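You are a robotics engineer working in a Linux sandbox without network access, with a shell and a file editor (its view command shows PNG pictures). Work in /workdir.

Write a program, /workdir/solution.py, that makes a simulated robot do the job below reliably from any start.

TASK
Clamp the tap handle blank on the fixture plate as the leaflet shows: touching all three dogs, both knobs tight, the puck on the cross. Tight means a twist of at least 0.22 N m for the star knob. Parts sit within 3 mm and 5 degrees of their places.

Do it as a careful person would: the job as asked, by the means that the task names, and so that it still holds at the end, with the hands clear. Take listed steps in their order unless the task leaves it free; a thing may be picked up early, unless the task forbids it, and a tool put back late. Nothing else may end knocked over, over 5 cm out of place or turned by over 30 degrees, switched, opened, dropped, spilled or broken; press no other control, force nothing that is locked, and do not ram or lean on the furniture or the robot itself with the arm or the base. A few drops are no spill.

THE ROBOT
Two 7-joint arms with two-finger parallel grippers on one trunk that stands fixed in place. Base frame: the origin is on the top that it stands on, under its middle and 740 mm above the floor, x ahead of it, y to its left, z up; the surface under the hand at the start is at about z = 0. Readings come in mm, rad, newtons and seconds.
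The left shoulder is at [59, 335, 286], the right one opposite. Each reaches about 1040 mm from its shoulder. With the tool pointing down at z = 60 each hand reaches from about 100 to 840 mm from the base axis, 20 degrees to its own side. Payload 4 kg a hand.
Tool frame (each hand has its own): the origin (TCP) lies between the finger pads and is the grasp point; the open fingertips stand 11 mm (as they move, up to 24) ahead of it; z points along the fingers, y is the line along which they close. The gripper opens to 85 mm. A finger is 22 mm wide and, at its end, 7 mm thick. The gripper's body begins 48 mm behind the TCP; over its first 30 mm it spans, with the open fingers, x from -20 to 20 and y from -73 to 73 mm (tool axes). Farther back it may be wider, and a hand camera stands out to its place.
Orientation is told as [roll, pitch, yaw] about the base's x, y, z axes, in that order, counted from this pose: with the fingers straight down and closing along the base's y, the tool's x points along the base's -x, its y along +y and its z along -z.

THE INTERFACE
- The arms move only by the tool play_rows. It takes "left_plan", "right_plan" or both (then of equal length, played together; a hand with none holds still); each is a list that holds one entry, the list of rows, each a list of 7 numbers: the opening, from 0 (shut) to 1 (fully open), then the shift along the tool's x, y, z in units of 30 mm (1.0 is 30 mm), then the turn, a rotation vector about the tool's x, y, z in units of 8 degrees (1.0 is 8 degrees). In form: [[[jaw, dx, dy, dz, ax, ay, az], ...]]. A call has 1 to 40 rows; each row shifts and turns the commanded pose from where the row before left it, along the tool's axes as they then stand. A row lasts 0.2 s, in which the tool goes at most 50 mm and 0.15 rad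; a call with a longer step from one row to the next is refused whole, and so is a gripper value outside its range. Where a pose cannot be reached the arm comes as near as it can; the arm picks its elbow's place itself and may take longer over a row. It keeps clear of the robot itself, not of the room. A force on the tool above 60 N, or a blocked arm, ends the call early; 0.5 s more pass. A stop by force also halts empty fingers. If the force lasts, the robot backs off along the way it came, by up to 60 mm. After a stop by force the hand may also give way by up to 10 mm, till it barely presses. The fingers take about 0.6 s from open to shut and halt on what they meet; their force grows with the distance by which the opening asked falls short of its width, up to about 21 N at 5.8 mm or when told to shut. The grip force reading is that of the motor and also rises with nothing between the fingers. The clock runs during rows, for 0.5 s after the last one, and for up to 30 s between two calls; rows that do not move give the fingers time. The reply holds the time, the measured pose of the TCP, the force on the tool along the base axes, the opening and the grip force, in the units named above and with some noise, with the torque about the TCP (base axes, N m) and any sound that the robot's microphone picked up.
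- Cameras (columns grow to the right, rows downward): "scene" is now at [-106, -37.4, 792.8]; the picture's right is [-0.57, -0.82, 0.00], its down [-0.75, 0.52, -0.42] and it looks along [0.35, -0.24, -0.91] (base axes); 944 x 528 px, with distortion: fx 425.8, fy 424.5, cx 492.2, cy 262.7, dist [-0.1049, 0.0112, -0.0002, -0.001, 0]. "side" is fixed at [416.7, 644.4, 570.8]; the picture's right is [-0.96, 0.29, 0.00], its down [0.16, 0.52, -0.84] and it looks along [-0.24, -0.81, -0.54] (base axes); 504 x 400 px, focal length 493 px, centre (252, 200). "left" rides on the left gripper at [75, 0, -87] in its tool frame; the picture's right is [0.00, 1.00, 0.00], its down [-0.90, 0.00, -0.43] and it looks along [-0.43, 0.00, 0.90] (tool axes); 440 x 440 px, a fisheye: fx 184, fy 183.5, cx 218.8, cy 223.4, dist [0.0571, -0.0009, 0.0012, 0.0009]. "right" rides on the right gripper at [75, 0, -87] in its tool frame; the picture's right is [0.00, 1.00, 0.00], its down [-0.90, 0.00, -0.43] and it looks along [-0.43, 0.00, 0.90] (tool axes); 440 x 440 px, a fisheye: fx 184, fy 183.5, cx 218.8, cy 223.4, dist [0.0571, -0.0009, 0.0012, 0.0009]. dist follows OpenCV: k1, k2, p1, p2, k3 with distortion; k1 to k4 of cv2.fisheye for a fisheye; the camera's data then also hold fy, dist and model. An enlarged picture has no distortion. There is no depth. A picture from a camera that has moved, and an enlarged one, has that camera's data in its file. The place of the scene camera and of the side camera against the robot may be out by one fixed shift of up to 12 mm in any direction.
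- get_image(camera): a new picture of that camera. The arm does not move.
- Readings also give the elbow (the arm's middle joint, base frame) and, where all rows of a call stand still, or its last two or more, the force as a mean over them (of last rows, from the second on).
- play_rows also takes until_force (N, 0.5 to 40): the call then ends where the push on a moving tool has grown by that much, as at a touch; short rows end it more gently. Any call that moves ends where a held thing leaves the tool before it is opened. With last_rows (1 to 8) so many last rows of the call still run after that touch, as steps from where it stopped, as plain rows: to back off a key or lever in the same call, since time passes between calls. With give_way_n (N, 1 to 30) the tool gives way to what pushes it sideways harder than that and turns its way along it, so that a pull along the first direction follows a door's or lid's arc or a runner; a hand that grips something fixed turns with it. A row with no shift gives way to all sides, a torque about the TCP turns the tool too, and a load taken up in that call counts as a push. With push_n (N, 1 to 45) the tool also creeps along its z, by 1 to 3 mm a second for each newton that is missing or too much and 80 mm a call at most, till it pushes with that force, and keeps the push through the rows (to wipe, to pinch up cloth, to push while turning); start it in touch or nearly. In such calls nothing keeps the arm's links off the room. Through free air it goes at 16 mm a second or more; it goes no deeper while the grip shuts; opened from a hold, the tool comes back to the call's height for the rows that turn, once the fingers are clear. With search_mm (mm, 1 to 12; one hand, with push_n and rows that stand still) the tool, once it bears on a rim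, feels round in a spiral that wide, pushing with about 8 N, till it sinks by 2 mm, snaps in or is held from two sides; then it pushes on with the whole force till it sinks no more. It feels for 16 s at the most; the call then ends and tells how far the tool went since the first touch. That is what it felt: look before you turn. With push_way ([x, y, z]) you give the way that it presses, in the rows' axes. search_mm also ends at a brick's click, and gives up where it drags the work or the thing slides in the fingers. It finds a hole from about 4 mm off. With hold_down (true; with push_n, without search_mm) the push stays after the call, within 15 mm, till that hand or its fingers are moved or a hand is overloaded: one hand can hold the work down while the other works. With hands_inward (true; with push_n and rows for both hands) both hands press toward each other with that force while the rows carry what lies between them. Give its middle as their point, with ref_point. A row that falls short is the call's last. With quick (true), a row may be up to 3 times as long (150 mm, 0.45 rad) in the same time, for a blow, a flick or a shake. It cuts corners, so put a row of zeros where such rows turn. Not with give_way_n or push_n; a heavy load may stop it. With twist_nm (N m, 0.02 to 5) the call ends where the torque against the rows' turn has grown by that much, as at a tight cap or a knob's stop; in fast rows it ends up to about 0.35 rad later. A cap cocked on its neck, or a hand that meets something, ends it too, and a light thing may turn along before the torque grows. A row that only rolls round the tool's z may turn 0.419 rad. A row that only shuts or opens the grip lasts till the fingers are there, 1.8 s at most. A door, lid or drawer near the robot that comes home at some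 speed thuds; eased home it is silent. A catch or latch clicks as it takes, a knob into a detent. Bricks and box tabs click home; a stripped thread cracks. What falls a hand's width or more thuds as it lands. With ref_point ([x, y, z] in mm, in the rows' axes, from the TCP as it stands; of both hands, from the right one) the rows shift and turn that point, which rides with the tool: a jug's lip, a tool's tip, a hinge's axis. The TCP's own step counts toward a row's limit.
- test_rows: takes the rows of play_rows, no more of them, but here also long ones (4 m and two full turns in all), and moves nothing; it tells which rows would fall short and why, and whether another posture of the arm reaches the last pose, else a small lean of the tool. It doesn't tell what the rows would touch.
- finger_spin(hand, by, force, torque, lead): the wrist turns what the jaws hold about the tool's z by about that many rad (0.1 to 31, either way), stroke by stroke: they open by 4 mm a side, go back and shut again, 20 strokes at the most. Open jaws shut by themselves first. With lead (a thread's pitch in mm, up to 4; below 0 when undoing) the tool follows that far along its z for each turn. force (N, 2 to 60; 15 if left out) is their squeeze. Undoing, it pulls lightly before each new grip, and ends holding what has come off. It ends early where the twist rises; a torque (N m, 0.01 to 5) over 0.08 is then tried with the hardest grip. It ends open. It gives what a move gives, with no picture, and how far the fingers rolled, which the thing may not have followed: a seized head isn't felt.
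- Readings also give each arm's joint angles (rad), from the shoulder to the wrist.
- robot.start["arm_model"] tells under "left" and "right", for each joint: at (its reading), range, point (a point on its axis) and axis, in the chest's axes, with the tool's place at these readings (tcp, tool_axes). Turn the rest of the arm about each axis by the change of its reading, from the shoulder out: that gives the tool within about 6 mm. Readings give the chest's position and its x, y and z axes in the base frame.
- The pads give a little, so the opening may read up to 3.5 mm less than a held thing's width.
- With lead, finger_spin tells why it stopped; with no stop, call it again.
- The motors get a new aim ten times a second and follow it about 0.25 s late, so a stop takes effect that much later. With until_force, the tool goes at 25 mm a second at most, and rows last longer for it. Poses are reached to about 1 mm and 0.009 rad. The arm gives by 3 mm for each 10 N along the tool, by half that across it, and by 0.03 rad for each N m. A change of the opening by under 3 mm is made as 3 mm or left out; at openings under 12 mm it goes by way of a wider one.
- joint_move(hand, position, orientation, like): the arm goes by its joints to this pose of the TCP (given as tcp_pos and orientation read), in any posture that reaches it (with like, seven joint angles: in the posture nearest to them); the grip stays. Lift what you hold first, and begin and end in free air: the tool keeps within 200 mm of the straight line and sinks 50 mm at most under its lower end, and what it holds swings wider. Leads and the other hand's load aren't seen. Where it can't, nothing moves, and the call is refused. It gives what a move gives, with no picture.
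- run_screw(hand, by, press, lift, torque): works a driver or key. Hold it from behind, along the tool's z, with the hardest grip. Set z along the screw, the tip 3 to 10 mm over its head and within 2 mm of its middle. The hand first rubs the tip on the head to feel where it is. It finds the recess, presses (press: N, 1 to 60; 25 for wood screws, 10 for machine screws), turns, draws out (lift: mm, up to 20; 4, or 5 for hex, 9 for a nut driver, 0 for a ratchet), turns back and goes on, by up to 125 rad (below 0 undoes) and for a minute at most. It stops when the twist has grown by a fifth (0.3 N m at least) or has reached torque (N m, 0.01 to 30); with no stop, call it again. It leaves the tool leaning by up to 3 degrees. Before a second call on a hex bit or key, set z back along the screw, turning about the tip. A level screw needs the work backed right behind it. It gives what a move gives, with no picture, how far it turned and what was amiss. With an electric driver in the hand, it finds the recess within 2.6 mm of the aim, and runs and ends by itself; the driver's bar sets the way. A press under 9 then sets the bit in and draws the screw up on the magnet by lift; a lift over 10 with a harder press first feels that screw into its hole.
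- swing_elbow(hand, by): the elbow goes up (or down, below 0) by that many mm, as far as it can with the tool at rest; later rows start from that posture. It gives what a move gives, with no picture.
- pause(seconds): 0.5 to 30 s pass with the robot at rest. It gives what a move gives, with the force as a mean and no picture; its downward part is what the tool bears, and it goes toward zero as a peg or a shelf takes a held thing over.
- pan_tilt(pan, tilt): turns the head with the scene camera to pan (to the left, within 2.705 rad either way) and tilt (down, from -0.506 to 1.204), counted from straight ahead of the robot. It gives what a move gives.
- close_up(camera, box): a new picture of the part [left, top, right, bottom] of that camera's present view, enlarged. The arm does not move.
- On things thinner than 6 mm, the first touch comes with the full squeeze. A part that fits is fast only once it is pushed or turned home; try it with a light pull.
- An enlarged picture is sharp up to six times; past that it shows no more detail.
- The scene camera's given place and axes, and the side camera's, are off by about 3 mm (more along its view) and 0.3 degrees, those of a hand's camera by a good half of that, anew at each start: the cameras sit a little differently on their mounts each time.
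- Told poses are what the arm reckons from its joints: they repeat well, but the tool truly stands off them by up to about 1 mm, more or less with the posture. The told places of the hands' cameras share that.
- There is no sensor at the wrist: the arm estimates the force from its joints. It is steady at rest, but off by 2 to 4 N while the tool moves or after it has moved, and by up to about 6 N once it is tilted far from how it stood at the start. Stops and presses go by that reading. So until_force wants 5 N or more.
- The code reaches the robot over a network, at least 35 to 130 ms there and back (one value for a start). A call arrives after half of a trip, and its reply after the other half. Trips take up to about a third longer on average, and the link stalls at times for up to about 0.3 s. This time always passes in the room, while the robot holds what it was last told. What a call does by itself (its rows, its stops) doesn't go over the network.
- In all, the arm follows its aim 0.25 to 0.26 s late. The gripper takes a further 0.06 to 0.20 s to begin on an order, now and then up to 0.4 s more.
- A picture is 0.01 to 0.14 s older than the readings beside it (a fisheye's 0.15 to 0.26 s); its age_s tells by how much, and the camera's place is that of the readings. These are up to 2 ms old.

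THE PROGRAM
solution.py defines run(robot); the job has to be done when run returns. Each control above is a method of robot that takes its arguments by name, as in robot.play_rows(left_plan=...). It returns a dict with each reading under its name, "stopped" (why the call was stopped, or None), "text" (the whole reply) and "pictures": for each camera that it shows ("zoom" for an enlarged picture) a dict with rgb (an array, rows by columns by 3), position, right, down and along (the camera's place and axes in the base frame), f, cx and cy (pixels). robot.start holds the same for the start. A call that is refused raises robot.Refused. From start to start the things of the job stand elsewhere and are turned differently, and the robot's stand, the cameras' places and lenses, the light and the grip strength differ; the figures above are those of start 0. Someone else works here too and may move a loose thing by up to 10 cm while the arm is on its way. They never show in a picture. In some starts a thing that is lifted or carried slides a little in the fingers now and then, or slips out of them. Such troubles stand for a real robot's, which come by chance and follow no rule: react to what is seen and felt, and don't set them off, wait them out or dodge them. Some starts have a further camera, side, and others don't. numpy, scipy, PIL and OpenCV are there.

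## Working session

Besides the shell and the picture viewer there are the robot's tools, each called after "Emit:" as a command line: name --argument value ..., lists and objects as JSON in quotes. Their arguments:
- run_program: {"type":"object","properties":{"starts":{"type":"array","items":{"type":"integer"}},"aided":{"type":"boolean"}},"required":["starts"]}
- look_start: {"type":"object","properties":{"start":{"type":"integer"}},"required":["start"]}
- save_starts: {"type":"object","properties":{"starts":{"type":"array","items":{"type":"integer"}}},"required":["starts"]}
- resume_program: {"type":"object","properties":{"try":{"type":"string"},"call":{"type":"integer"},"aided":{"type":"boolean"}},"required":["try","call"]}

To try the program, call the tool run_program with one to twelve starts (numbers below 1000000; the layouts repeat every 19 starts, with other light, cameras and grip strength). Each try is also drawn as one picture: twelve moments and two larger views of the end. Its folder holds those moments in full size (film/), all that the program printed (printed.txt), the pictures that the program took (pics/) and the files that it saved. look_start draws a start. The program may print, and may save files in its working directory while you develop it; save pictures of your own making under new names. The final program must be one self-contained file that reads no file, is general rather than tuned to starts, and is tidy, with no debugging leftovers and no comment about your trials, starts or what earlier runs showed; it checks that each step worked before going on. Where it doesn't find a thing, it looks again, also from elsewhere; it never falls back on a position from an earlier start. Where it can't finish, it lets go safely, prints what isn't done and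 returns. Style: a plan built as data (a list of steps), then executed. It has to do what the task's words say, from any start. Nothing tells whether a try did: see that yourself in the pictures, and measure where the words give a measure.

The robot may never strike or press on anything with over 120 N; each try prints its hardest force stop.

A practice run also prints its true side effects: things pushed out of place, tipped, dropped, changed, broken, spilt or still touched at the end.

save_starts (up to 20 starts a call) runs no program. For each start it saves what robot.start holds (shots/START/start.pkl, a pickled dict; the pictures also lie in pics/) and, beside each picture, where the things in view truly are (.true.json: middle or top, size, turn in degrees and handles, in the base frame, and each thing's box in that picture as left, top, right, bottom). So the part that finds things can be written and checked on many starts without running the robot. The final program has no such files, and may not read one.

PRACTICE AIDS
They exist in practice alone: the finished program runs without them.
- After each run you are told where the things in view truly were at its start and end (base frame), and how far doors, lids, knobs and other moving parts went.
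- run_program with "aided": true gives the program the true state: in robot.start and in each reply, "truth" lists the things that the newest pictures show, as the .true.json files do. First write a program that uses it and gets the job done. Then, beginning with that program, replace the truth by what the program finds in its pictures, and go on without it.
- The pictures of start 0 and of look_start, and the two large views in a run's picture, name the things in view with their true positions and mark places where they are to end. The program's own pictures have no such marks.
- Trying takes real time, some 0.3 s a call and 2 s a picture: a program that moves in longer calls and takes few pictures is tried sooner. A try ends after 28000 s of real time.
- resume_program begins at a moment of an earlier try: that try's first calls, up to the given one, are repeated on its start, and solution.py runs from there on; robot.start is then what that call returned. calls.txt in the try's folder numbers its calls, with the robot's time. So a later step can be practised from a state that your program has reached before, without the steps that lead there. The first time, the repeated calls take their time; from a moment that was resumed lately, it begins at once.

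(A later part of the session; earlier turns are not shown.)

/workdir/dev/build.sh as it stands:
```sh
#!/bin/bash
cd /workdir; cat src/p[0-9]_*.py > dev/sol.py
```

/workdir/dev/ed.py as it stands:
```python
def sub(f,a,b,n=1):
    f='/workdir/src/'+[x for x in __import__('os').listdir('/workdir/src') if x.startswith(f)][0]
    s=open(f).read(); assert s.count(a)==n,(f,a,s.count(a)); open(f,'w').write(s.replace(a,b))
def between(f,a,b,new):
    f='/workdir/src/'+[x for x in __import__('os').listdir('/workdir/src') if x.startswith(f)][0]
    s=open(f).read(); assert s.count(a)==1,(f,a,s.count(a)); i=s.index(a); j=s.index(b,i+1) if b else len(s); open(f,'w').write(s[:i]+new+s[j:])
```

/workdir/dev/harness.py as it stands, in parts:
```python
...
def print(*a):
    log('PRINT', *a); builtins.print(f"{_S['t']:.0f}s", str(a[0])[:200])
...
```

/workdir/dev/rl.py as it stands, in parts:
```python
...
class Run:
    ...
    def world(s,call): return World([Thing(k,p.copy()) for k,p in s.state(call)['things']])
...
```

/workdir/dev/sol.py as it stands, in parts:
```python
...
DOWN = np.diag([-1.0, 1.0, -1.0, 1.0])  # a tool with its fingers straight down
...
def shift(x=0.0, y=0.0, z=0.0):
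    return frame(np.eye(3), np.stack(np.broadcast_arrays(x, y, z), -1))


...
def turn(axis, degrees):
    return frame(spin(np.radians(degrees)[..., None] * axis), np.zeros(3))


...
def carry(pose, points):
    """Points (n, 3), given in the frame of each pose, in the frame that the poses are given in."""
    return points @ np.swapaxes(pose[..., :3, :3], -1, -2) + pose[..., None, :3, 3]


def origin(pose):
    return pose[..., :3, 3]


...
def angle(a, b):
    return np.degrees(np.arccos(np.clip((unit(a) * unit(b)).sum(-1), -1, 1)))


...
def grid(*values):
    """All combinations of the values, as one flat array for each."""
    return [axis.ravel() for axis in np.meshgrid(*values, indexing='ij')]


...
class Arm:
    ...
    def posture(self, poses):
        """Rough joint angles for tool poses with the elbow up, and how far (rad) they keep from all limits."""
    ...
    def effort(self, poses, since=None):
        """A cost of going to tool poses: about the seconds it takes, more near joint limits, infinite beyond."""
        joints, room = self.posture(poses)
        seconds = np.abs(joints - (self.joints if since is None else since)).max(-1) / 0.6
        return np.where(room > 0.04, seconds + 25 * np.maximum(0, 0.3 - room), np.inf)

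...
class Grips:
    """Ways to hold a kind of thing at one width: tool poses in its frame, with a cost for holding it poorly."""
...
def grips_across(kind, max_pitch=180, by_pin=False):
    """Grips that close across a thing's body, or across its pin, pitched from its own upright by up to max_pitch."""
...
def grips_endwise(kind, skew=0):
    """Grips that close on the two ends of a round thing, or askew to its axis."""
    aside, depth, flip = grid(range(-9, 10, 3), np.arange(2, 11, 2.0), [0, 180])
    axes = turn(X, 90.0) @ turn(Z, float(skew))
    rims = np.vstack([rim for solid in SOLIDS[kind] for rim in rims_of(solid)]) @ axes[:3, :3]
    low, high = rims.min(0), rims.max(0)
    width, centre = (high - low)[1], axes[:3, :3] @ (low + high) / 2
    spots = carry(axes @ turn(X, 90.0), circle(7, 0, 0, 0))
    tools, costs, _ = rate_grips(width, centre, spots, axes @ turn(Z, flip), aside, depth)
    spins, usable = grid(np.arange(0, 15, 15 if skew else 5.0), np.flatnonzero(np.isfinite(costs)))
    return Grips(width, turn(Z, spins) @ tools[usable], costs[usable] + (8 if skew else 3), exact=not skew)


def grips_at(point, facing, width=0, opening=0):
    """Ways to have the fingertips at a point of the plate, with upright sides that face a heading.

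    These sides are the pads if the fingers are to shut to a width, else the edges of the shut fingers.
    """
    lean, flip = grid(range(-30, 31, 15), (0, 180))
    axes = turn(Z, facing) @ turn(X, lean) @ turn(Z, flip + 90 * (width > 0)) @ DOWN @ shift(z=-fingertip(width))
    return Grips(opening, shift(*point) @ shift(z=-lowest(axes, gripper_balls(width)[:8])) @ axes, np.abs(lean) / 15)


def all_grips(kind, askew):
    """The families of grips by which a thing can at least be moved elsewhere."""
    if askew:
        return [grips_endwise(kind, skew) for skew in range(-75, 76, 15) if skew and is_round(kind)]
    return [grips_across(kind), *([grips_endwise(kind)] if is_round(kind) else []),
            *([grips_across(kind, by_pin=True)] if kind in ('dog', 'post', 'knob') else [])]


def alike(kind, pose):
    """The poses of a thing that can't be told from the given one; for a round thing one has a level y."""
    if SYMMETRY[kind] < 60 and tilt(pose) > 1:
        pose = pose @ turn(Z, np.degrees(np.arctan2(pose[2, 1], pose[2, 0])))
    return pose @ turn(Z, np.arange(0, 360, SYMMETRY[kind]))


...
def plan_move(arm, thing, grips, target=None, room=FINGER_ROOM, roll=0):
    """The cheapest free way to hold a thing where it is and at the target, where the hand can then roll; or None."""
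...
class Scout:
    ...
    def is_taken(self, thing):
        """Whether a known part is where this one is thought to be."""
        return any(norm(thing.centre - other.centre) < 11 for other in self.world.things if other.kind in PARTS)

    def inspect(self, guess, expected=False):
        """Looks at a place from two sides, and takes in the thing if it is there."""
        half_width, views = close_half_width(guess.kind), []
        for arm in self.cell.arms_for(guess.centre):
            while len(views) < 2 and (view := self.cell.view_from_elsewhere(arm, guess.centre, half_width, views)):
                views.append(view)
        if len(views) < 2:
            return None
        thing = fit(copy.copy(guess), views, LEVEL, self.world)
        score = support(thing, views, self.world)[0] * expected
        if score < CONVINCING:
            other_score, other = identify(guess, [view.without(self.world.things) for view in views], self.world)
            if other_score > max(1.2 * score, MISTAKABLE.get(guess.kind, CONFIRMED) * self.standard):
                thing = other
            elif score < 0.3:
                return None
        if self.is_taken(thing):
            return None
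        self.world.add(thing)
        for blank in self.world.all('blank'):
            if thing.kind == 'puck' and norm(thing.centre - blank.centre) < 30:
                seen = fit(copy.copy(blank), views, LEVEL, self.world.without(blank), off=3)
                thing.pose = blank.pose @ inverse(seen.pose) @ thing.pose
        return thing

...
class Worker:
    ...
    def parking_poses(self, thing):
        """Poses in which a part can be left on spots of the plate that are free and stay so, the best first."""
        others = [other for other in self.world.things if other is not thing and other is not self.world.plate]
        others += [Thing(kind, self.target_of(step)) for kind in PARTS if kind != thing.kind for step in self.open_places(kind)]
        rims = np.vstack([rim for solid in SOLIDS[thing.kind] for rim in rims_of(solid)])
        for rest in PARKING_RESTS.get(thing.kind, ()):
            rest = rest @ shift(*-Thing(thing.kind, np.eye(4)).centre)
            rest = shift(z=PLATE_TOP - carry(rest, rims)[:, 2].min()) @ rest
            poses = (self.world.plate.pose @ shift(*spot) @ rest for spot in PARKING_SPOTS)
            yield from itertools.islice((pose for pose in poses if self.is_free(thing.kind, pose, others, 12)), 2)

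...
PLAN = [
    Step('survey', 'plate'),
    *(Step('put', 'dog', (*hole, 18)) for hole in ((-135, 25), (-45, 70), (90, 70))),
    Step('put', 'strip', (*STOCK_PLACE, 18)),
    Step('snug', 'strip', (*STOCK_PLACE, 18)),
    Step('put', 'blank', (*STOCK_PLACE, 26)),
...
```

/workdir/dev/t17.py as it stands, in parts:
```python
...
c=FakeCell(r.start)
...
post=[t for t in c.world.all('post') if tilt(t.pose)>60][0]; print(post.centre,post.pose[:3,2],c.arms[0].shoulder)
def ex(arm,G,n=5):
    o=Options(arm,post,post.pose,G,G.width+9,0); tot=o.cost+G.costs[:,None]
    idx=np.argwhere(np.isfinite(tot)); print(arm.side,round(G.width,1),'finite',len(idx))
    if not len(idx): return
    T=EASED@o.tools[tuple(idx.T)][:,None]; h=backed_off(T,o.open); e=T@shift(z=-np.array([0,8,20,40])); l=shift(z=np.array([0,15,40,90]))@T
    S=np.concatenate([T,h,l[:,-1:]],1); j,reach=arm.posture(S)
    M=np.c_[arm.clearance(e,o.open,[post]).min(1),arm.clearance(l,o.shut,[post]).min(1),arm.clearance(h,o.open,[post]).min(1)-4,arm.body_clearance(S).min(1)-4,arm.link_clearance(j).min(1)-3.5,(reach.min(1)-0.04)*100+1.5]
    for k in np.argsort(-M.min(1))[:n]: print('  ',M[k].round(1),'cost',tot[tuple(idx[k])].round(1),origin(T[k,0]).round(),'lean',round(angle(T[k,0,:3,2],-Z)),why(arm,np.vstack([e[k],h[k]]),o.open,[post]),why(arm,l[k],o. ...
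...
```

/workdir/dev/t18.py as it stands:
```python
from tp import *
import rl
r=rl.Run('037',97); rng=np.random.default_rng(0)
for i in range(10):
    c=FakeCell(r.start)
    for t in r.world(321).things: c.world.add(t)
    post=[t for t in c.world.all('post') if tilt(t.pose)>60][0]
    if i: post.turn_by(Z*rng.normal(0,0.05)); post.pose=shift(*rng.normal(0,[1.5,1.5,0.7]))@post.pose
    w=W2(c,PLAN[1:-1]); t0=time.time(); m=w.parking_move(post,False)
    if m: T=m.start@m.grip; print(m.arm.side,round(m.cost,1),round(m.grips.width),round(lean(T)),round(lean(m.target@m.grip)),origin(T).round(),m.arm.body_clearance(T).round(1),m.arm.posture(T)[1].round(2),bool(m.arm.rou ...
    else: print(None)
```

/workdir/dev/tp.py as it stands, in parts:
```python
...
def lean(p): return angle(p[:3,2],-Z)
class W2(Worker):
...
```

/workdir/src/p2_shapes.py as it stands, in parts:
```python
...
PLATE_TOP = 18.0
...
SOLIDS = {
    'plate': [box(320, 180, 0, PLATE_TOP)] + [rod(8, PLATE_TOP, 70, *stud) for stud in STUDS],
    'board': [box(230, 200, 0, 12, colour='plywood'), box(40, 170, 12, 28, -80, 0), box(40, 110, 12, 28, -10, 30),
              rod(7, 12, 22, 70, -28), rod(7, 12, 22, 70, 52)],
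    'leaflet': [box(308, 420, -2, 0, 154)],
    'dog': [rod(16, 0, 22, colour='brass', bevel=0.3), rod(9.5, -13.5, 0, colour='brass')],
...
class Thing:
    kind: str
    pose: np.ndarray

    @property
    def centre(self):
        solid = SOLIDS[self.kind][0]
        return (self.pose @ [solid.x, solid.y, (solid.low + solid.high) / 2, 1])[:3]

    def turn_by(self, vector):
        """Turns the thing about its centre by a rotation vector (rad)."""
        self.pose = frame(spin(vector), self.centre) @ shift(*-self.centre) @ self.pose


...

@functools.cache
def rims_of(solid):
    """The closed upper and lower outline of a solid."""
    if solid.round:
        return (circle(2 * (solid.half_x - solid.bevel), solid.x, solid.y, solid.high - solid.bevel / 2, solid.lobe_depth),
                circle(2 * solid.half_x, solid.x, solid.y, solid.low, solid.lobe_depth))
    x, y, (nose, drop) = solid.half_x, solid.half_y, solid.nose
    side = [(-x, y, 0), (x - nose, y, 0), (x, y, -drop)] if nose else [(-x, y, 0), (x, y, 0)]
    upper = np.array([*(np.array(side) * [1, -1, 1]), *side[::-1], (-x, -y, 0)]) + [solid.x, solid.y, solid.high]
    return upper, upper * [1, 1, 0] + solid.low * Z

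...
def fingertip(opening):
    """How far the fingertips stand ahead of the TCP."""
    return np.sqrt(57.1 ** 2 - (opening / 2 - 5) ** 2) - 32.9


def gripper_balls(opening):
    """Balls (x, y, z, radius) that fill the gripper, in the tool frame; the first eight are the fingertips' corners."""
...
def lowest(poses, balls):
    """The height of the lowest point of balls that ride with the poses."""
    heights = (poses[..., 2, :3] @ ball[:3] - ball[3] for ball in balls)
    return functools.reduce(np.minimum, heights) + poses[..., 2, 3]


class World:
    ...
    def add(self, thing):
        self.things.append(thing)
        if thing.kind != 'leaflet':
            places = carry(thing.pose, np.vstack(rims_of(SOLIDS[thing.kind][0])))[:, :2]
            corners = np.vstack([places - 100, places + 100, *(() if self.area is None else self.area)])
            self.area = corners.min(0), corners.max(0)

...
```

```bash
cd /workdir/dev; cat > t20.py <<'EOF'
exec(open('t17.py').read().split("for arm in c.arms:\n    pass")[0])
arm=c.arms[0]; G=grips_endwise('post')
T=alike('post',post.pose)@G.tools[:,None]
L=angle(T[...,:3,2],-Z); low=lowest(T,gripper_balls(G.width)[:8]); j,room=arm.posture(T)
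m=(L>30)&(L<55)&(T[...,1,2]>0)
print(m.sum(),(m&(low>1.5)).sum(),(m&(low>1.5)&(room>0.04)).sum(), room[m].max())
k=m&(low>1.5)
print(np.c_[L[k],low[k],room[k],j[k]][::20].round(2))
print(post.pose)
EOF
python t20.py
```

```text
[ 81.7 264.6  11.4] [-1.   0.1  0. ] [ 60.  329.9 285.8]
350 124 35 0.28005257388058347
[[45.   8.2 -0.3  1.5  0.8 -0.   2.4  0.1  0.7 -3.1]
 [45.   2.5 -0.3  1.5  0.9 -0.   2.4  0.1  0.7 -3.1]
 [30.   3.3 -0.1  1.5  0.7 -0.   2.6  0.2  0.4 -0. ]
 [40.   1.7 -0.3  1.5  0.8 -0.   2.4  0.1  0.6  3.1]
 [50.   5.6 -0.3  1.5  0.9 -0.   2.3  0.1  0.8 -3.1]
 [35.   3.1 -0.3  1.5  0.8 -0.   2.5  0.1  0.5  3.1]
 [50.   4.3  0.2  1.5  0.9 -0.   2.3  0.1  0.8  0. ]]
[[ -0.   -0.1  -1.   97.7]
 [  0.1  -1.    0.1 263.8]
 [ -1.   -0.1   0.   11.2]
 [  0.    0.    0.    1. ]]
```

```bash
cd /workdir/dev; cat >> t20.py <<'EOF'
k=m&(low>1.5)&(room>0.04)
for t in T[k][::3]:
    print(origin(t).round(),round(lean(t)),why(arm,t[None],gripper_balls(G.width)[:8],[post]),why(arm,t[None],gripper_balls(G.width+9),[post]),arm.effort(t))
EOF
python t20.py | tail -13
```

```text
 [  0.    0.    0.    1. ]]
[ 88. 251.  25.] 45 {'limits': 1.8, 'column': -1.1} {'limits': 3.0, 'column': 0.0} 7.127866268986045
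[ 88. 255.  29.] 45 {'limits': 6.1, 'column': -5.4} {'limits': 7.2, 'column': -4.2} 7.502028224849134
[ 88. 259.  25.] 45 {'limits': 1.8, 'column': -9.6} {'limits': 3.0, 'column': -8.4} 7.786542643253741
[ 88. 260.  29.] 45 {'limits': 5.4, 'column': -10.3} {'limits': 6.5, 'column': -9.2} 7.87943674404599
[ 88. 252.  26.] 40 {'limits': 2.4, 'column': -1.7} {'limits': 3.6, 'column': -0.6} 8.941247012902334
[ 88. 256.  30.] 40 {'limits': 6.3, 'column': -6.3} {'limits': 7.5, 'column': -5.2} 9.321502832040323
[ 88. 260.  25.] 40 {'limits': 1.7, 'column': -10.1} {'limits': 2.9, 'column': -9.0} 9.594354255966564
[ 89. 261.  29.] 40 {'limits': 5.1, 'column': -11.1} {'limits': 6.4, 'column': -10.1} 9.694559820593305
[ 88. 251.  26.] 50 {'limits': 3.6, 'column': -2.5} {'limits': 2.8, 'column': -1.2} 5.526736939062213
[ 88. 255.  27.] 50 {'limits': 4.6, 'column': -5.9} {'limits': 3.8, 'column': -4.7} 5.810405401257265
[ 88. 255.  31.] 50 {'column': -6.3} {'limits': 7.4, 'column': -5.1} 5.892976300719591
[ 88. 260.  27.] 50 {'limits': 4.3, 'column': -10.9} {'limits': 3.5, 'column': -9.7} 6.19295953127633
```

```bash
cd /workdir; grep -n "PRINT\|PARK\|PICK\|found post" runs/038_start116/log.txt | cut -c1-220 | tail -40; tail -30 runs/038_start116/log.txt | cut -c1-260
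```

```text
108:[ 115.8 c70]   found post [271.5 146.2  36.7] T0.0 h1.0 err [0.5 1.2 1.7] trueT0 yaw-169.0 [0.05]
116:[ 129.9 c75]   found post [ 89.2 265.5   8.4] T89.2 h132.2 err [-0.8  1.5 -2.6] trueT90 yaw-93.0 [0.16]
118:[ 129.9 c75]  PICK left dog [283.9 282.6  31.1] T0.0 h-7.6 cost 3.5 width 16 lean 15 15 to [245.6  36.1  18. ]
148:[ 160.5 c97]  PICK left dog [278.6 245.1  30.8] T0.0 h4.6 cost 2.4 width 16 lean 15 15 to [290.9 -54.4  18. ]
177:[ 185.8 c118]  PICK left dog [268.9 104.1  30.6] T0.0 h-6.0 cost 2.4 width 16 lean 0 0 to [ 290.8 -188.7   18. ]
206:[ 210.0 c139]  PICK right strip [ 315.4 -542.3   26.3] T0.0 h178.5 cost 3.8 width 55 lean 8 8 to [ 251.8 -102.8   18. ]
281:[ 286.7 c192]  PICK right blank [ 318.6 -455.9   34.4] T0.0 h178.5 cost 2.2 width 55 lean 8 8 to [ 252.1 -102.9   26. ]
481:[ 467.7 c334]  PICK right post [271.5 146.2  36.7] T0.0 h1.0 cost 2.2 width 22 lean 15 15 to [156.7  -8.6  18. ]
524:[ 520.8 c366]   found post [156.9  -7.7  27.7] T0.0 h3.3 err [0.9 1.3 0.7] trueT0 yaw-113.0 [0.77]
526:[ 520.8 c366]  PARK ['post [ 89.2 265.5   8.4] T89.2 h132.2']
527:[ 520.8 c366] PRINT Trouble with "put the post at (90, -65)": there is no way to take the post
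534:[ 540.0 c371]   found post [ 89.5 265.    9.8] T89.2 h132.4 err [-0.5  1.  -1.2] trueT90 yaw-93.0 [0.57]
536:[ 540.0 c371]  PARK ['post [ 89.5 265.    9.8] T89.2 h132.4']
537:[ 540.0 c371] PRINT Trouble with "put the post at (90, -65)": there is no way to take the post
543:[ 544.6 c375]   found post [ 89.7 265.1  10.6] T89.2 h131.9 err [-0.3  1.1 -0.4] trueT90 yaw-93.0 [0.63]
545:[ 544.6 c375]  PARK ['post [ 89.7 265.1  10.6] T89.2 h131.9']
546:[ 544.6 c375] PRINT Trouble with "put the post at (90, -65)": there is no way to take the post
552:[ 555.8 c379]   found post [ 89.3 265.8   9.3] T89.2 h132.2 err [-0.7  1.8 -1.7] trueT90 yaw-93.0 [0.51]
554:[ 555.8 c379]  PARK ['post [ 89.3 265.8   9.3] T89.2 h132.2']
555:[ 555.8 c379] PRINT Trouble with "put the post at (90, -65)": there is no way to take the post
561:[ 561.0 c383]   found post [ 89.3 265.   10.1] T89.2 h132.3 err [-0.7  1.  -0.9] trueT90 yaw-93.0 [0.53]
563:[ 561.0 c383]  PARK ['post [ 89.3 265.   10.1] T89.2 h132.3']
564:[ 561.0 c383] PRINT Trouble with "put the post at (90, -65)": there is no way to take the post
570:[ 566.5 c387]   found post [ 90.2 264.4  11.7] T89.2 h132.1 err [0.2 0.4 0.7] trueT90 yaw-93.0 [0.62]
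572:[ 566.5 c387]  PARK ['post [ 90.2 264.4  11.7] T89.2 h132.1']
573:[ 566.5 c387]  PICK left post [ 90.2 264.4  11.7] T89.2 h132.1 cost 15.9 width 9.5 lean 45 0 to [ 163.  -120.8   29. ]
  File "solution.py", line 1799, in put
    return self.park_one(sorted(near, key=lambda thing: thing.kind != step.kind))
           ~~~~~~~~~~~~~^^^^^^^^^^^^^^^^^^^^^^^^^^^^^^^^^^^^^^^^^^^^^^^^^^^^^^^^^
  File "solution.py", line 2009, in g
    r=f(*a,**k)
  File "solution.py", line 1779, in park_one
    self.pick(move)
    ~~~~~~~~~^^^^^^
  File "solution.py", line 2009, in g
    r=f(*a,**k)
  File "solution.py", line 1625, in pick
    self.shut_on(move)
    ~~~~~~~~~~~~^^^^^^
  File "solution.py", line 1615, in shut_on
    arm.set_opening(0)
    ~~~~~~~~~~~~~~~^^^
  File "solution.py", line 571, in set_opening
    self.play([self.row()])
    ~~~~~~~~~^^^^^^^^^^^^^^
  File "solution.py", line 518, in play
    self.cell.call('play_rows', **{self.side + '_plan': [rows[first:first + 40]]}, **options)
    ~~~~~~~~~~~~~~^^^^^^^^^^^^^^^^^^^^^^^^^^^^^^^^^^^^^^^^^^^^^^^^^^^^^^^^^^^^^^^^^^^^^^^^^^^
  File "solution.py", line 1241, in call
    self.reply = getattr(self.robot, control)(**arguments)
                 ~~~~~~~~~~~~~~~~~~~~~~~~~~~~^^^^^^^^^^^^^
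  File "solution.py", line 2000, in g
    if 'left the tool' in (r['stopped'] or ''): log('SLIP',r['text'][:120],list(r),[(x['name'],x['centre'],x['tilt']) for x in _S['truth']][:0])
                                                                                                           ~^^^^^^^^
KeyError: 'tilt'
```

```bash
cd /workdir; grep -n "PARK" runs/038_start97/log.txt | cut -c1-220 | tail; n=$(grep -n "PARK \['post" runs/038_start97/log.txt | tail -1 | cut -d: -f1); sed -n "$n,$((n+30))p" runs/038_start97/log.txt | cut -c1-240
```

```text
394:[ 409.9 c269]  PARK ['post [ 88.5 264.7  10.4] T89.8 h95.3']
404:[ 434.4 c274]  PARK ['post [ 88.7 264.2  11.3] T89.8 h95.4']
[ 434.4 c274]  PARK ['post [ 88.7 264.2  11.3] T89.8 h95.4']
[ 434.4 c274]  PICK left post [ 88.7 264.2  11.3] T89.8 h95.4 cost 16.2 width 9.5 lean 45 0 to [ 161.  -122.6   29. ]
[ 442.8 c275]     L 29 jaw 18  -> [104.9 157.9 116.1] [44.9  0.4 -3.1] F [-0.8  0.1  0.4] Tz 0.01 w 18.3 j [ 1.2  0.7 -0.4  2.   0.3  1.3  1.4]  
[ 442.8 c276]    pic 84 {'camera': 'left', 'box': [181, 143, 257, 218]}
[ 442.8 c276]  REVIEW post moved [0.2 0.5 0. ] err [-1.2  0.7  0.3] trueT90 yaw-93.0 [0.0, 0.0, 0.0, 0.0, 0.0, 0.0, 0.0, 0.0, 0.0, 0.0, 0.0, 0.66] lost []
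[ 448.3 c278]     L 22 jaw 18 {'until_force': 7.0} -> [108.1 228.9  45.2] [45.  -0.2 -3. ] F [-0.6 -0.8  0.2] Tz 0.14 w 18.3 j [ 1.2  0.8 -0.3  2.3  0.4  0.9  1.3]  
[ 450.1 c279]     L 6 jaw 18 {'until_force': 7.0} -> [110.2 247.4  28. ] [45.1  0.3 -3. ] F [ 0.1 -0.5  1.7] Tz 0.22 w 18.3 j [ 1.2  0.9 -0.3  2.3  0.4  0.8  1.3]  
[ 451.1 c280]     L 1 jaw 0  -> [110.3 247.3  27.9] [45.1  0.3 -3. ] F [ 0.5 -0.9  1.2] Tz 0.23 w 9.3 j [ 1.2  0.9 -0.3  2.3  0.4  0.8  1.3]  
[ 452.5 c281]     L 4 jaw 0 {'until_force': 12} -> [111.  247.   42.2] [45.1  0.3 -3. ] F [ 0.  -0.1  0.1] Tz 0.12 w 9.3 j [ 1.2  0.8 -0.3  2.3  0.4  0.8  1.3]  
[ 453.7 c282]     L 3 jaw 0  -> [111.  247.2 116.1] [45.1  0.4 -3. ] F [-0.8 -0.4 -0.3] Tz 0.05 w 9.3 j [ 1.1  0.6 -0.4  2.3  0.3  1.1  1.4]  
[ 461.9 c283]     L 37 jaw 0  -> [ 145.4 -123.2  121.9] [  0.1   0.3 179.6] F [-0.3  0.7 -0.5] Tz -0.02 w 9.3 j [ 1.5  0.6  0.2  1.7 -0.1  0.8 -1.2]  
[ 461.9 c284]    pic 85 {'camera': 'left', 'box': [161, 158, 277, 275]}
[ 461.9 c284]  HOLD post shift [0. 0. 0.] turn [0. 0. 0.] | old err [ 1.7  0.6 -0.3] trueT90 yaw89.0 | new err [ 1.7  0.6 -0.3] trueT90 yaw89.0 sup 0.72 0.75 pic 85
[ 461.9 c285]    pic 86 {'camera': 'left', 'box': [128, 115, 308, 299]}
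[ 461.9 c285]  PLATE [0.78, 0.78] elev 65 moved [0.7 0.7] err [ 0.2  0.5 -0. ] trueT0 yaw-90.0
[ 463.3 c286]     L 2 jaw 0  -> [ 149.9 -121.8  122. ] [   0.1   -0.2 -179.8] F [-0.8  1.  -0.2] Tz -0.08 w 9.3 j [ 1.5  0.6  0.2  1.7 -0.1  0.8 -1.2]  
[ 466.7 c287]     L 14 jaw 0 {'until_force': 7.0} -> [ 148.  -121.9   58.4] [   0.1   -0.2 -179.8] F [ 0.4 -0.3  1.8] Tz 0.13 w 9.3 j [ 1.5  0.7  0.2  1.8 -0.2  0.7 -1.2]  
[ 467.7 c288]     L 2 jaw 0  -> [ 149.4 -122.1   56.1] [   0.1    0.3 -179.8] F [0.2 0.9 1.4] Tz 0.06 w 9.3 j [ 1.5  0.7  0.2  1.8 -0.2  0.7 -1.2]  
[ 468.9 c289]     L 3 jaw 0 {'until_force': 6} -> [ 148.7 -122.    52.1] [  -0.4   -0.1 -179.8] F [-0.3  0.9  1.2] Tz 0.1 w 9.3 j [ 1.5  0.7  0.2  1.8 -0.2  0.7 -1.2] stopped in row 3 (left hand): the force on the tool changed by as much as
[ 468.9 c289]  LOWER left -0.2 plate moved [0.7 0.7] 0.32
[ 470.0 c290]     L 1 jaw 18  -> [ 148.7 -121.9   51.9] [  -0.4   -0.1 -179.8] F [-0.3  0.6  0.4] Tz 0.09 w 18.9 j [ 1.5  0.7  0.2  1.8 -0.2  0.7 -1.2]  
[ 471.2 c291]     L 3 jaw 18  -> [ 148.9 -122.3  117.1] [  -0.3   -0.1 -179.8] F [-0.4 -0.6  0.1] Tz 0.05 w 18.9 j [ 1.5  0.6  0.2  1.7 -0.1  0.8 -1.2]  
[ 471.2 c291]  INSPECT post [ 170.8 -121.8   28.7] T90.1 h-73.8 {'expected': np.False_}
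[ 472.2 c292]     L 2 jaw 18  -> [ 155.7 -121.8  120.7] [   0.1    0.3 -179.9] F [-0.7  1.   0.9] Tz -0.07 w 18.9 j [ 1.5  0.6  0.2  1.7 -0.1  0.8 -1.2]  
[ 472.2 c293]    pic 87 {'camera': 'left', 'box': [172, 150, 266, 245]}
[ 474.2 c294]     L 6 jaw 18  -> [ 111.6 -173.3  121.5] [  0.    0.  149.7] F [-0.1  0.8  0.7] Tz -0.02 w 18.9 j [ 1.5  0.6  0.1  1.6 -0.   0.9 -0.9]  
[ 474.2 c295]    pic 88 {'camera': 'left', 'box': [106, 145, 196, 240]}
[ 474.2 c295]   identify 0.78 post [ 169.2 -121.8   28.8] T89.7 h-84.8
[ 474.2 c295]   found post [ 169.2 -121.8   28.8] T89.7 h-84.8 err [ 0.2  0.2 -0.2] trueT90 yaw90.0 [0.77]
[ 474.2 c295] STEP put the post at (90, -65) cpu 41
[ 474.2 c295]  PICK left post [ 169.2 -121.8   28.8] T89.7 h-84.8 cost 11.4 width 22 lean 45 45 to [ 155.5 -189.7   18. ]
```

```bash
cd /workdir; sed -n '526,590p' runs/038_start116/log.txt | cut -c1-250
```

```text
[ 520.8 c366]  PARK ['post [ 89.2 265.5   8.4] T89.2 h132.2']
[ 520.8 c366] PRINT Trouble with "put the post at (90, -65)": there is no way to take the post
[ 520.8 c366]  INSPECT post [ 89.2 265.5   8.4] T89.2 h132.2 {'expected': True}
[ 527.9 c367]     R 30 jaw 31  -> [ 228.3 -624.5  336.7] [  0.    0.  119.6] F [ 1.7  0.3 -1.1] Tz 0.01 w 31.5 j [-0.1  0.1  1.1  1.7 -0.1  1.4  0.1]  
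[ 534.3 c368]     L 29 jaw 25  -> [133.1 188.6 159.6] [29.5 -5.4 28.6] F [0.1 1.2 0.5] Tz 0.23 w 25.5 j [ 0.7  0.4 -0.6  2.2  0.2  1.2  1.2]  
[ 534.3 c369]    pic 100 {'camera': 'left', 'box': [188, 146, 257, 214]}
[ 540.0 c370]     L 25 jaw 25  -> [135.9 194.9 145.9] [ -29.5    5.3 -151.4] F [ 0.  -0.3  0. ] Tz 0.2 w 25.5 j [ 1.3  0.3  0.1  2.2  0.   1.1 -1.6]  
[ 540.0 c371]    pic 101 {'camera': 'left', 'box': [179, 179, 246, 246]}
[ 540.0 c371]   found post [ 89.5 265.    9.8] T89.2 h132.4 err [-0.5  1.  -1.2] trueT90 yaw-93.0 [0.57]
[ 540.0 c371] STEP put the post at (90, -65) cpu 34
[ 540.0 c371]  PARK ['post [ 89.5 265.    9.8] T89.2 h132.4']
[ 540.0 c371] PRINT Trouble with "put the post at (90, -65)": there is no way to take the post
[ 540.0 c371]  INSPECT post [ 89.5 265.    9.8] T89.2 h132.4 {'expected': True}
[ 541.4 c372]     L 2 jaw 25  -> [135.9 195.  145.9] [ -29.6    5.3 -151.5] F [ 0.1 -0.3  0. ] Tz 0.22 w 25.5 j [ 1.3  0.3  0.1  2.2  0.   1.1 -1.6]  
[ 541.4 c373]    pic 102 {'camera': 'left', 'box': [178, 179, 246, 247]}
[ 544.6 c374]     L 13 jaw 25  -> [ 34.5 208.  190.9] [ -6.5 -29.3 121.6] F [-0.2 -0.3  0.3] Tz 0.03 w 25.5 j [ 1.2  0.2 -0.3  2.3 -0.1  1.2 -0.4]  
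[ 544.6 c375]    pic 103 {'camera': 'left', 'box': [148, 116, 221, 185]}
[ 544.6 c375]   found post [ 89.7 265.1  10.6] T89.2 h131.9 err [-0.3  1.1 -0.4] trueT90 yaw-93.0 [0.63]
[ 544.6 c375] STEP put the post at (90, -65) cpu 34
[ 544.6 c375]  PARK ['post [ 89.7 265.1  10.6] T89.2 h131.9']
[ 544.6 c375] PRINT Trouble with "put the post at (90, -65)": there is no way to take the post
[ 544.6 c375]  INSPECT post [ 89.7 265.1  10.6] T89.2 h131.9 {'expected': True}
[ 554.0 c376]     L 5 jaw 25  -> [ 83.  204.5 183.1] [-20.5 -22.6 154.4] F [-0.8  0.6 -0.4] Tz 0.02 w 25.5 j [ 1.2  0.2 -0.2  2.3 -0.   1.2 -0.8]  
[ 554.0 c377]    pic 104 {'camera': 'left', 'box': [188, 132, 258, 201]}
[ 555.8 c378]     L 6 jaw 25  -> [198.4 304.4 236.8] [ -28.6   -9.6 -177.8] F [-0.5 -0.1 -0.2] Tz 0.08 w 25.5 j [ 0.8  0.   0.1  2.2  0.2  1.3 -0.8]  
[ 555.8 c379]    pic 105 {'camera': 'left', 'box': [269, 203, 322, 259]}
[ 555.8 c379]   found post [ 89.3 265.8   9.3] T89.2 h132.2 err [-0.7  1.8 -1.7] trueT90 yaw-93.0 [0.51]
[ 555.8 c379] STEP put the post at (90, -65) cpu 42
[ 555.8 c379]  PARK ['post [ 89.3 265.8   9.3] T89.2 h132.2']
[ 555.8 c379] PRINT Trouble with "put the post at (90, -65)": there is no way to take the post
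[ 555.8 c379]  INSPECT post [ 89.3 265.8   9.3] T89.2 h132.2 {'expected': True}
[ 558.3 c380]     L 7 jaw 25  -> [ 71.4 171.2 165.3] [ -28.8   -9.2 -177.5] F [-0.2 -0.5  0.2] Tz 0.06 w 25.5 j [ 1.3  0.3 -0.1  2.2 -0.   1.2 -1.4]  
[ 558.3 c381]    pic 106 {'camera': 'left', 'box': [177, 134, 247, 202]}
[ 561.0 c382]     L 10 jaw 25  -> [240.1 224.6 201.4] [ -11.6    9.6 -120.9] F [ 0.3  0.4 -0.2] Tz -0.17 w 25.5 j [ 1.   0.1  0.3  2.2  0.1  1.1 -1.8]  
[ 561.0 c383]    pic 107 {'camera': 'left', 'box': [131, 201, 184, 255]}
[ 561.0 c383]   found post [ 89.3 265.   10.1] T89.2 h132.3 err [-0.7  1.  -0.9] trueT90 yaw-93.0 [0.53]
[ 561.0 c383] STEP put the post at (90, -65) cpu 43
[ 561.0 c383]  PARK ['post [ 89.3 265.   10.1] T89.2 h132.3']
[ 561.0 c383] PRINT Trouble with "put the post at (90, -65)": there is no way to take the post
[ 561.0 c383]  INSPECT post [ 89.3 265.   10.1] T89.2 h132.3 {'expected': True}
[ 563.2 c384]     L 6 jaw 25  -> [135.5 195.  148.1] [ -29.5    5.4 -151.3] F [0.2 0.5 0.4] Tz 0.2 w 25.5 j [ 1.2  0.3  0.   2.2  0.   1.1 -1.7]  
[ 563.2 c385]    pic 108 {'camera': 'left', 'box': [179, 179, 246, 246]}
[ 566.5 c386]     L 13 jaw 25  -> [ 34.9 208.6 190.1] [ -5.7 -29.2 121.2] F [-0.4  0.7 -0.3] Tz 0.06 w 25.5 j [ 1.1  0.2 -0.4  2.3 -0.1  1.2 -0.4]  
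[ 566.5 c387]    pic 109 {'camera': 'left', 'box': [147, 117, 220, 186]}
[ 566.5 c387]   found post [ 90.2 264.4  11.7] T89.2 h132.1 err [0.2 0.4 0.7] trueT90 yaw-93.0 [0.62]
[ 566.5 c387] STEP put the post at (90, -65) cpu 43
[ 566.5 c387]  PARK ['post [ 90.2 264.4  11.7] T89.2 h132.1']
[ 566.5 c387]  PICK left post [ 90.2 264.4  11.7] T89.2 h132.1 cost 15.9 width 9.5 lean 45 0 to [ 163.  -120.8   29. ]
[ 576.9 c388]     L 36 jaw 18  -> [108.4 158.3 116.7] [45.3  0.6 -3.3] F [ 0.4 -0.5  1.6] Tz 0.15 w 18.4 j [ 1.1  0.8 -0.6  2.   0.4  1.3  1.3]  
[ 578.5 c389]    SWING {'hand': 'left', 'by': 36.92999472060421} [ 1.4  0.7 -0.2  2.   0.2  1.2  1.6] [122.1  77.1 615.9] [108.4 158.5 116.9] None
[ 578.5 c390]    pic 110 {'camera': 'left', 'box': [179, 141, 256, 216]}
[ 578.5 c390]  REVIEW post moved [-0.7 -0.6  0. ] err [-0.6 -0.2  0.7] trueT90 yaw-93.0 [0.0, 0.0, 0.0, 0.0, 0.0, 0.0, 0.0, 0.0, 0.0, 0.0, 0.0, 0.59] lost []
[ 583.4 c392]     L 21 jaw 18 {'until_force': 7.0} -> [110.3 228.5  44.8] [45.4  0.6 -2.6] F [0.6 0.1 0.4] Tz 0.21 w 18.4 j [ 1.3  0.8 -0.1  2.3  0.2  0.9  1.5]  
[ 585.1 c393]     L 6 jaw 18 {'until_force': 7.0} -> [110.7 245.6  28. ] [44.9  1.1 -2.7] F [0.6 0.  1.5] Tz 0.26 w 18.4 j [ 1.3  0.9 -0.1  2.3  0.3  0.8  1.5]  
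[ 586.2 c394] Traceback (most recent call last):
  File "solution.py", line 2061, in run
    try: _run(proxy)
         ~~~~^^^^^^^
  File "solution.py", line 1956, in run
    getattr(worker, step.action)(step)
    ~~~~~~~~~~~~~~~~~~~~~~~~~~~~^^^^^^
  File "solution.py", line 2009, in g
    r=f(*a,**k)
  File "solution.py", line 1799, in put
    return self.park_one(sorted(near, key=lambda thing: thing.kind != step.kind))
```

```bash
cd /workdir; cat dev/pic.py; python dev/pic.py 038 116 100 103 107 110; ls dev; sed -n 1,60p dev/tg4.py
```

```text
import sys,glob,cv2,numpy as np
run,start=sys.argv[1:3]; idx=[int(a) for a in sys.argv[3:]]
fs=sorted(glob.glob(f'/workdir/runs/{run}_start{start}/pics/*zoom.png'),key=lambda f:int(f.split('/')[-1].split('_')[0]))
ims=[cv2.resize(cv2.imread(fs[i-1]),(420,420)) for i in idx]
n=min(len(ims),3 if len(ims)!=4 else 4)
while len(ims)%n: ims.append(ims[0]*0)
cv2.imwrite('/tmp/a.png',np.vstack([np.hstack(ims[i:i+n]) for i in range(0,len(ims),n)]))
__pycache__
adhoc.py
base.py
build.sh
c1.py
calib.pkl
data.py
deploy.sh
e1.py
e10.py
e2.py
e3.py
e4.py
e5.py
e6.py
e7.py
e8.py
e9.py
ed.py
guard.pkl
harness.py
kin0.py
lg.sh
mkworlds.py
mont.py
o0.txt
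o1.txt
ov.py
pic.py
probe_solution.py
rl.py
small.pkl
sol.py
t1.py
t10.py
t11.py
t12.py
t13.py
t14.py
t15.py
t16.py
t17.py
t18.py
t19.py
t2.py
t20.py
t3.py
t4.py
t5.py
t6.py
t7.py
t8.py
t9.py
td.py
tf.py
tg.py
tg2.py
tg3.py
tg4.py
tk.py
tp.py
tq.py
tr.py
truth.py
trv.py
vt.py
worlds0.pkl
worlds1.pkl
from tq import *
import re
out,start=pickle.load(open('../runs/033_start2/probe.pkl','rb'))
c=FakeCell(start); arms={a.side:a for a in c.arms}
rows=[]
balls=gripper_balls(85.)
for side,mast,a,b,op,t,oj in out:
    m=re.search(r'row 3 \(row 3: (.*?); short by ([\d.]+) mm and ([\d.]+)',t)
    if not m or 'fall short: row 3' not in t or 'meet' not in m[1]: continue
    d=unit(origin(a-b)); p=shift(*(d*float(m[2])))@b; arm=arms[side]
    pts=carry(p,balls[:,:3]); j=arm.solve(p,arm.posture(p)[0])
    def cl(things,pts,r):
        D=World(things).distance_to_things(pts)-r; return D.min(),D.argmin()
    col=cl(c.trunk,pts,balls[:,3]); oth=cl(arm.other.as_obstacles(oj),pts,balls[:,3])
    lk=cl([x for x in c.trunk if x is not arm.column]+arm.other.as_obstacles(oj),arm.link_points(j),50)
    rows.append((side,mast,m[1][-12:],round(col[0]),balls[col[1]].round().astype(int).tolist(),round(pts[col[1],2]),round(oth[0]),round(lk[0]),op,origin(p).round().astype(int).tolist(),round(angle(p[:3,2],-Z))))
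for key in sorted({r[:3] for r in rows}):
    R=sorted([r for r in rows if r[:3]==key],key=lambda r:-min(r[3],r[6])); print(key,len(R),np.percentile([min(r[3],r[6]) for r in R],[0,10,50,90,100]))
    for r in R[:5]+R[-2:]: print('   ',*r[3:])
```

View /tmp/a.png

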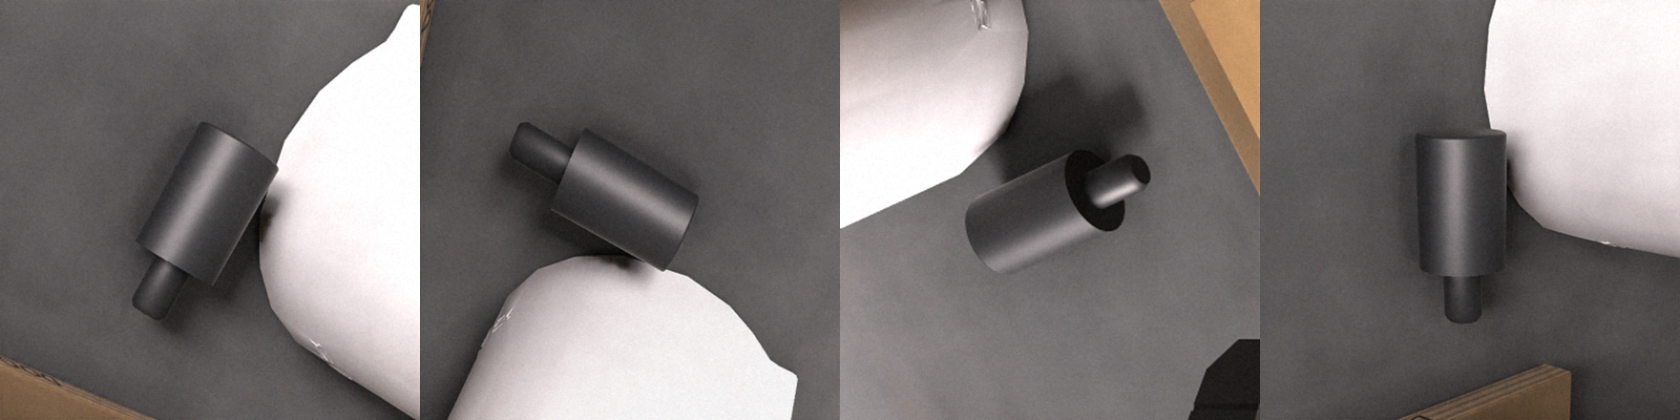

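```bash
cd /workdir; cat > /tmp/e.py <<'EOF'
import sys; sys.path.insert(0,'/workdir/dev')
from ed import *
sub('p2','''@functools.cache
def balls_of(kind):''','''def rim_points(kind):
    return np.vstack([rim for solid in SOLIDS[kind] for rim in rims_of(solid)])


@functools.cache
def balls_of(kind):''')
sub('p2','''    def turn_by(self, vector):''','''    @property
    def bottom(self):
        return carry(self.pose, rim_points(self.kind))[:, 2].min()

    def turn_by(self, vector):''')
sub('p6',"rims = np.vstack([rim for solid in SOLIDS[kind] for rim in rims_of(solid)]) @ axes[:3, :3]","rims = rim_points(kind) @ axes[:3, :3]")
sub('p6','''def grips_at(point''','''@functools.cache
def grips_beside_pin(kind):
    """Grips that close on the two ends of a peg's body, with the fingertips just short of its pin."""
    body, pin = SOLIDS[kind]
    spins, aside, flip = grid(range(0, 15, 5), (-3, 0, 3), (0, 180))
    axes = turn(Z, spins) @ shift(z=body.high / 2) @ turn(X, 90.0) @ turn(Z, flip) @ DOWN
    return Grips(body.high, axes @ shift(aside, 0, -pin.half_x - 0.5 - fingertip(body.high)), 4 + np.abs(aside) / 12)


def grips_at(point''')
sub('p6','''            *([grips_across(kind, by_pin=True)] if kind in ('dog', 'post', 'knob') else [])]''','''            *([grips_across(kind, by_pin=True)] if kind in ('dog', 'post', 'knob') else []),
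            *([grips_beside_pin(kind)] if kind == 'post' else [])]''')
sub('p8','''        rims = np.vstack([rim for solid in SOLIDS[thing.kind] for rim in rims_of(solid)])
''','')
sub('p8',"shift(z=PLATE_TOP - carry(rest, rims)[:, 2].min()) @ rest","shift(z=PLATE_TOP - Thing(thing.kind, rest).bottom) @ rest")
sub('p7','''        if self.is_taken(thing):
            return None
        self.world.add(thing)
''','''        if self.is_taken(thing):
            return None
        sight = views[0].eye + views[1].eye - 2 * thing.centre
        thing.pose = shift(*max(0, -thing.bottom) * sight / sight[2]) @ thing.pose  # nothing reaches below the table
        self.world.add(thing)
''')
EOF
python /tmp/e.py; bash dev/build.sh; cd dev; timeout 500 python t18.py
```

```text
left 17.2 10 45 0 [110. 246.  28.] 2.1 0.2 True 2.0
left 17.1 10 45 0 [110. 247.  28.] 1.1 0.2 True 1.9
left 16.2 10 45 0 [110. 248.  29.] 2.0 0.2 True 1.9
left 17.2 10 45 0 [107. 244.  28.] 2.6 0.21 True 1.9
right 15.8 10 16 21 [119. 256.  31.] 2.4 0.69 True 1.9
left 16.1 10 45 0 [109. 246.  29.] 2.2 0.2 True 1.9
left 16.8 10 45 0 [112. 245.  28.] 4.5 0.21 True 1.9
left 10.5 32 35 5 [ 82. 245.  32.] 16.8 0.07 True 2.8
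left 17.4 10 45 0 [110. 244.  28.] 4.1 0.21 True 2.0
left 16.8 10 45 0 [110. 246.  28.] 2.7 0.2 True 1.9
```

```bash
cd /workdir/dev; cat > t20.py <<'EOF'
exec(open('t17.py').read().split("for arm in c.arms:\n    pass")[0])
arm=c.arms[0]; G=grips_beside_pin('post')
ex(arm,G,12)
m=plan_move(arm,post,G); print(m and m.cost)
w=W2(c,PLAN[1:-1])
for p in list(w.parking_poses(post))[:4]:
    m=plan_move(arm,post,G,p); print(origin(p),m and m.cost)
EOF
python t20.py
```

```text
[ 81.7 264.6  11.4] [-1.   0.1  0. ] [ 60.  329.9 285.8]
left 32 finite 16
   [ 5.1  4.5 11.4 10.  16.5  3.4] cost 9.8 [ 81. 246.  35.] lean 35 {'column': 5.1} {'column': 4.5}
   [ 2.7  2.  14.2  7.6 16.5  2.7] cost 12.2 [ 81. 248.  37.] lean 35 {'column': 2.7} {'column': 2.0}
   [ 3.7  3.  -5.3 -5.3 16.5 10.1] cost 11.0 [ 81. 246.  36.] lean 40 {'mast': -1.3, 'column': 3.7} {'column': 3.0}
   [ 6.   5.3 -8.  -8.  16.5 10.9] cost 9.4 [ 81. 244.  34.] lean 40 {'mast': -4.0, 'column': 6.0} {'column': 5.3}
   [  2.6   1.9 -22.5 -22.5  16.5  16.7] cost 13.0 [ 81. 247.  36.] lean 45 {'mast': -18.5, 'column': 2.6} {'column': 1.9}
   [  3.9   4.  -24.3 -24.3  16.5  17.5] cost 10.1 [ 81. 245.  34.] lean 45 {'mast': -20.3, 'column': 4.7} {'column': 4.0}
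   [  1.2   6.1 -24.3 -24.3  16.5  18.2] cost 9.5 [ 81. 242.  32.] lean 45 {'mast': -20.3, 'column': 6.8} {'limits': 7.5, 'column': 6.1}
   [-21.1 -21.1  -1.2 -25.1  12.   30. ] cost 11.3 [ 81. 242.  31.] lean 60 {'limits': -15.2, 'mast': -21.1, 'column': 6.5} {'limits': -15.2, 'mast': -21.1, 'column': 5.6}
   [-24.1 -24.1   4.8 -28.1   9.4  28.4] cost 11.1 [ 80. 240.  28.] lean 60 {'limits': -17.8, 'mast': -24.1} {'limits': -17.8, 'mast': -24.1, 'column': 7.1}
   [ -5.9   3.1 -28.5 -28.5  16.5  23.3] cost 11.5 [ 81. 245.  34.] lean 50 {'mast': -24.5, 'column': 3.9} {'column': 3.1}
   [ -7.8   5.  -28.7 -28.7  16.5  23.9] cost 9.7 [ 81. 243.  32.] lean 50 {'mast': -24.7, 'column': 5.8} {'column': 5.0}
   [ -9.7   6.3 -29.  -29.   16.5  24.4] cost 9.7 [ 81. 241.  30.] lean 50 {'limits': 6.5, 'mast': -25.0, 'column': 7.7} {'limits': 6.3, 'column': 6.9}
9.751017149528007
[ 176.9 -106.4   29. ] 10.942046153349711
[176.9 -61.4  29. ] 10.925766774879616
[ 165.6 -111.    29. ] 10.944064376657185
[165.6 -66.   29. ] 11.054765091022306
```

```bash
cd /workdir; cat > /tmp/e.py <<'EOF'
import sys; sys.path.insert(0,'/workdir/dev')
from ed import *
sub('p6',"spins, aside, flip = grid(range(0, 15, 5), (-3, 0, 3), (0, 180))","spins, aside, flip = grid(np.arange(0, 15, 1.5), (-3, 0, 3), (0, 180))")
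EOF
python /tmp/e.py; bash dev/build.sh; cd dev; timeout 500 python t18.py; sed -i "s/r=rl.Run('037',97)/r=rl.Run('038',116)/; s/r.world(321)/r.world(387)/" t18.py; timeout 500 python t18.py
```

```text
left 17.2 10 45 0 [110. 246.  28.] 2.1 0.2 True 1.9
left 17.1 10 45 0 [110. 247.  28.] 1.1 0.2 True 2.0
left 16.2 10 45 0 [110. 248.  29.] 2.0 0.2 True 2.0
left 17.2 10 45 0 [107. 244.  28.] 2.6 0.21 True 2.0
right 15.8 10 16 21 [119. 256.  31.] 2.4 0.69 True 2.1
left 16.1 10 45 0 [109. 246.  29.] 2.2 0.2 True 2.1
left 16.8 10 45 0 [112. 245.  28.] 4.5 0.21 True 2.0
left 15.2 32 39 9 [ 82. 248.  35.] 13.6 0.11 True 2.3
left 17.4 10 45 0 [110. 244.  28.] 4.1 0.21 True 2.1
left 16.8 10 45 0 [110. 246.  28.] 2.7 0.2 True 2.0
left 16.8 10 45 0 [111. 246.  28.] 3.3 0.21 True 2.0
left 16.7 10 45 0 [111. 248.  28.] 2.3 0.2 True 2.0
right 17.2 10 22 21 [121. 258.  32.] 0.1 0.33 True 1.9
left 16.8 10 45 0 [109. 245.  28.] 3.7 0.21 True 2.0
right 15.1 10 16 21 [120. 256.  31.] 3.9 0.69 True 2.1
left 15.8 10 45 0 [110. 246.  29.] 3.4 0.2 True 2.0
left 16.4 10 45 0 [113. 245.  28.] 5.6 0.21 True 2.0
left 14.9 32 39 9 [ 84. 248.  35.] 13.0 0.11 True 2.5
right 16.7 10 22 21 [121. 255.  31.] 1.2 0.33 True 2.1
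left 16.5 10 45 0 [112. 247.  28.] 3.9 0.2 True 2.0
```

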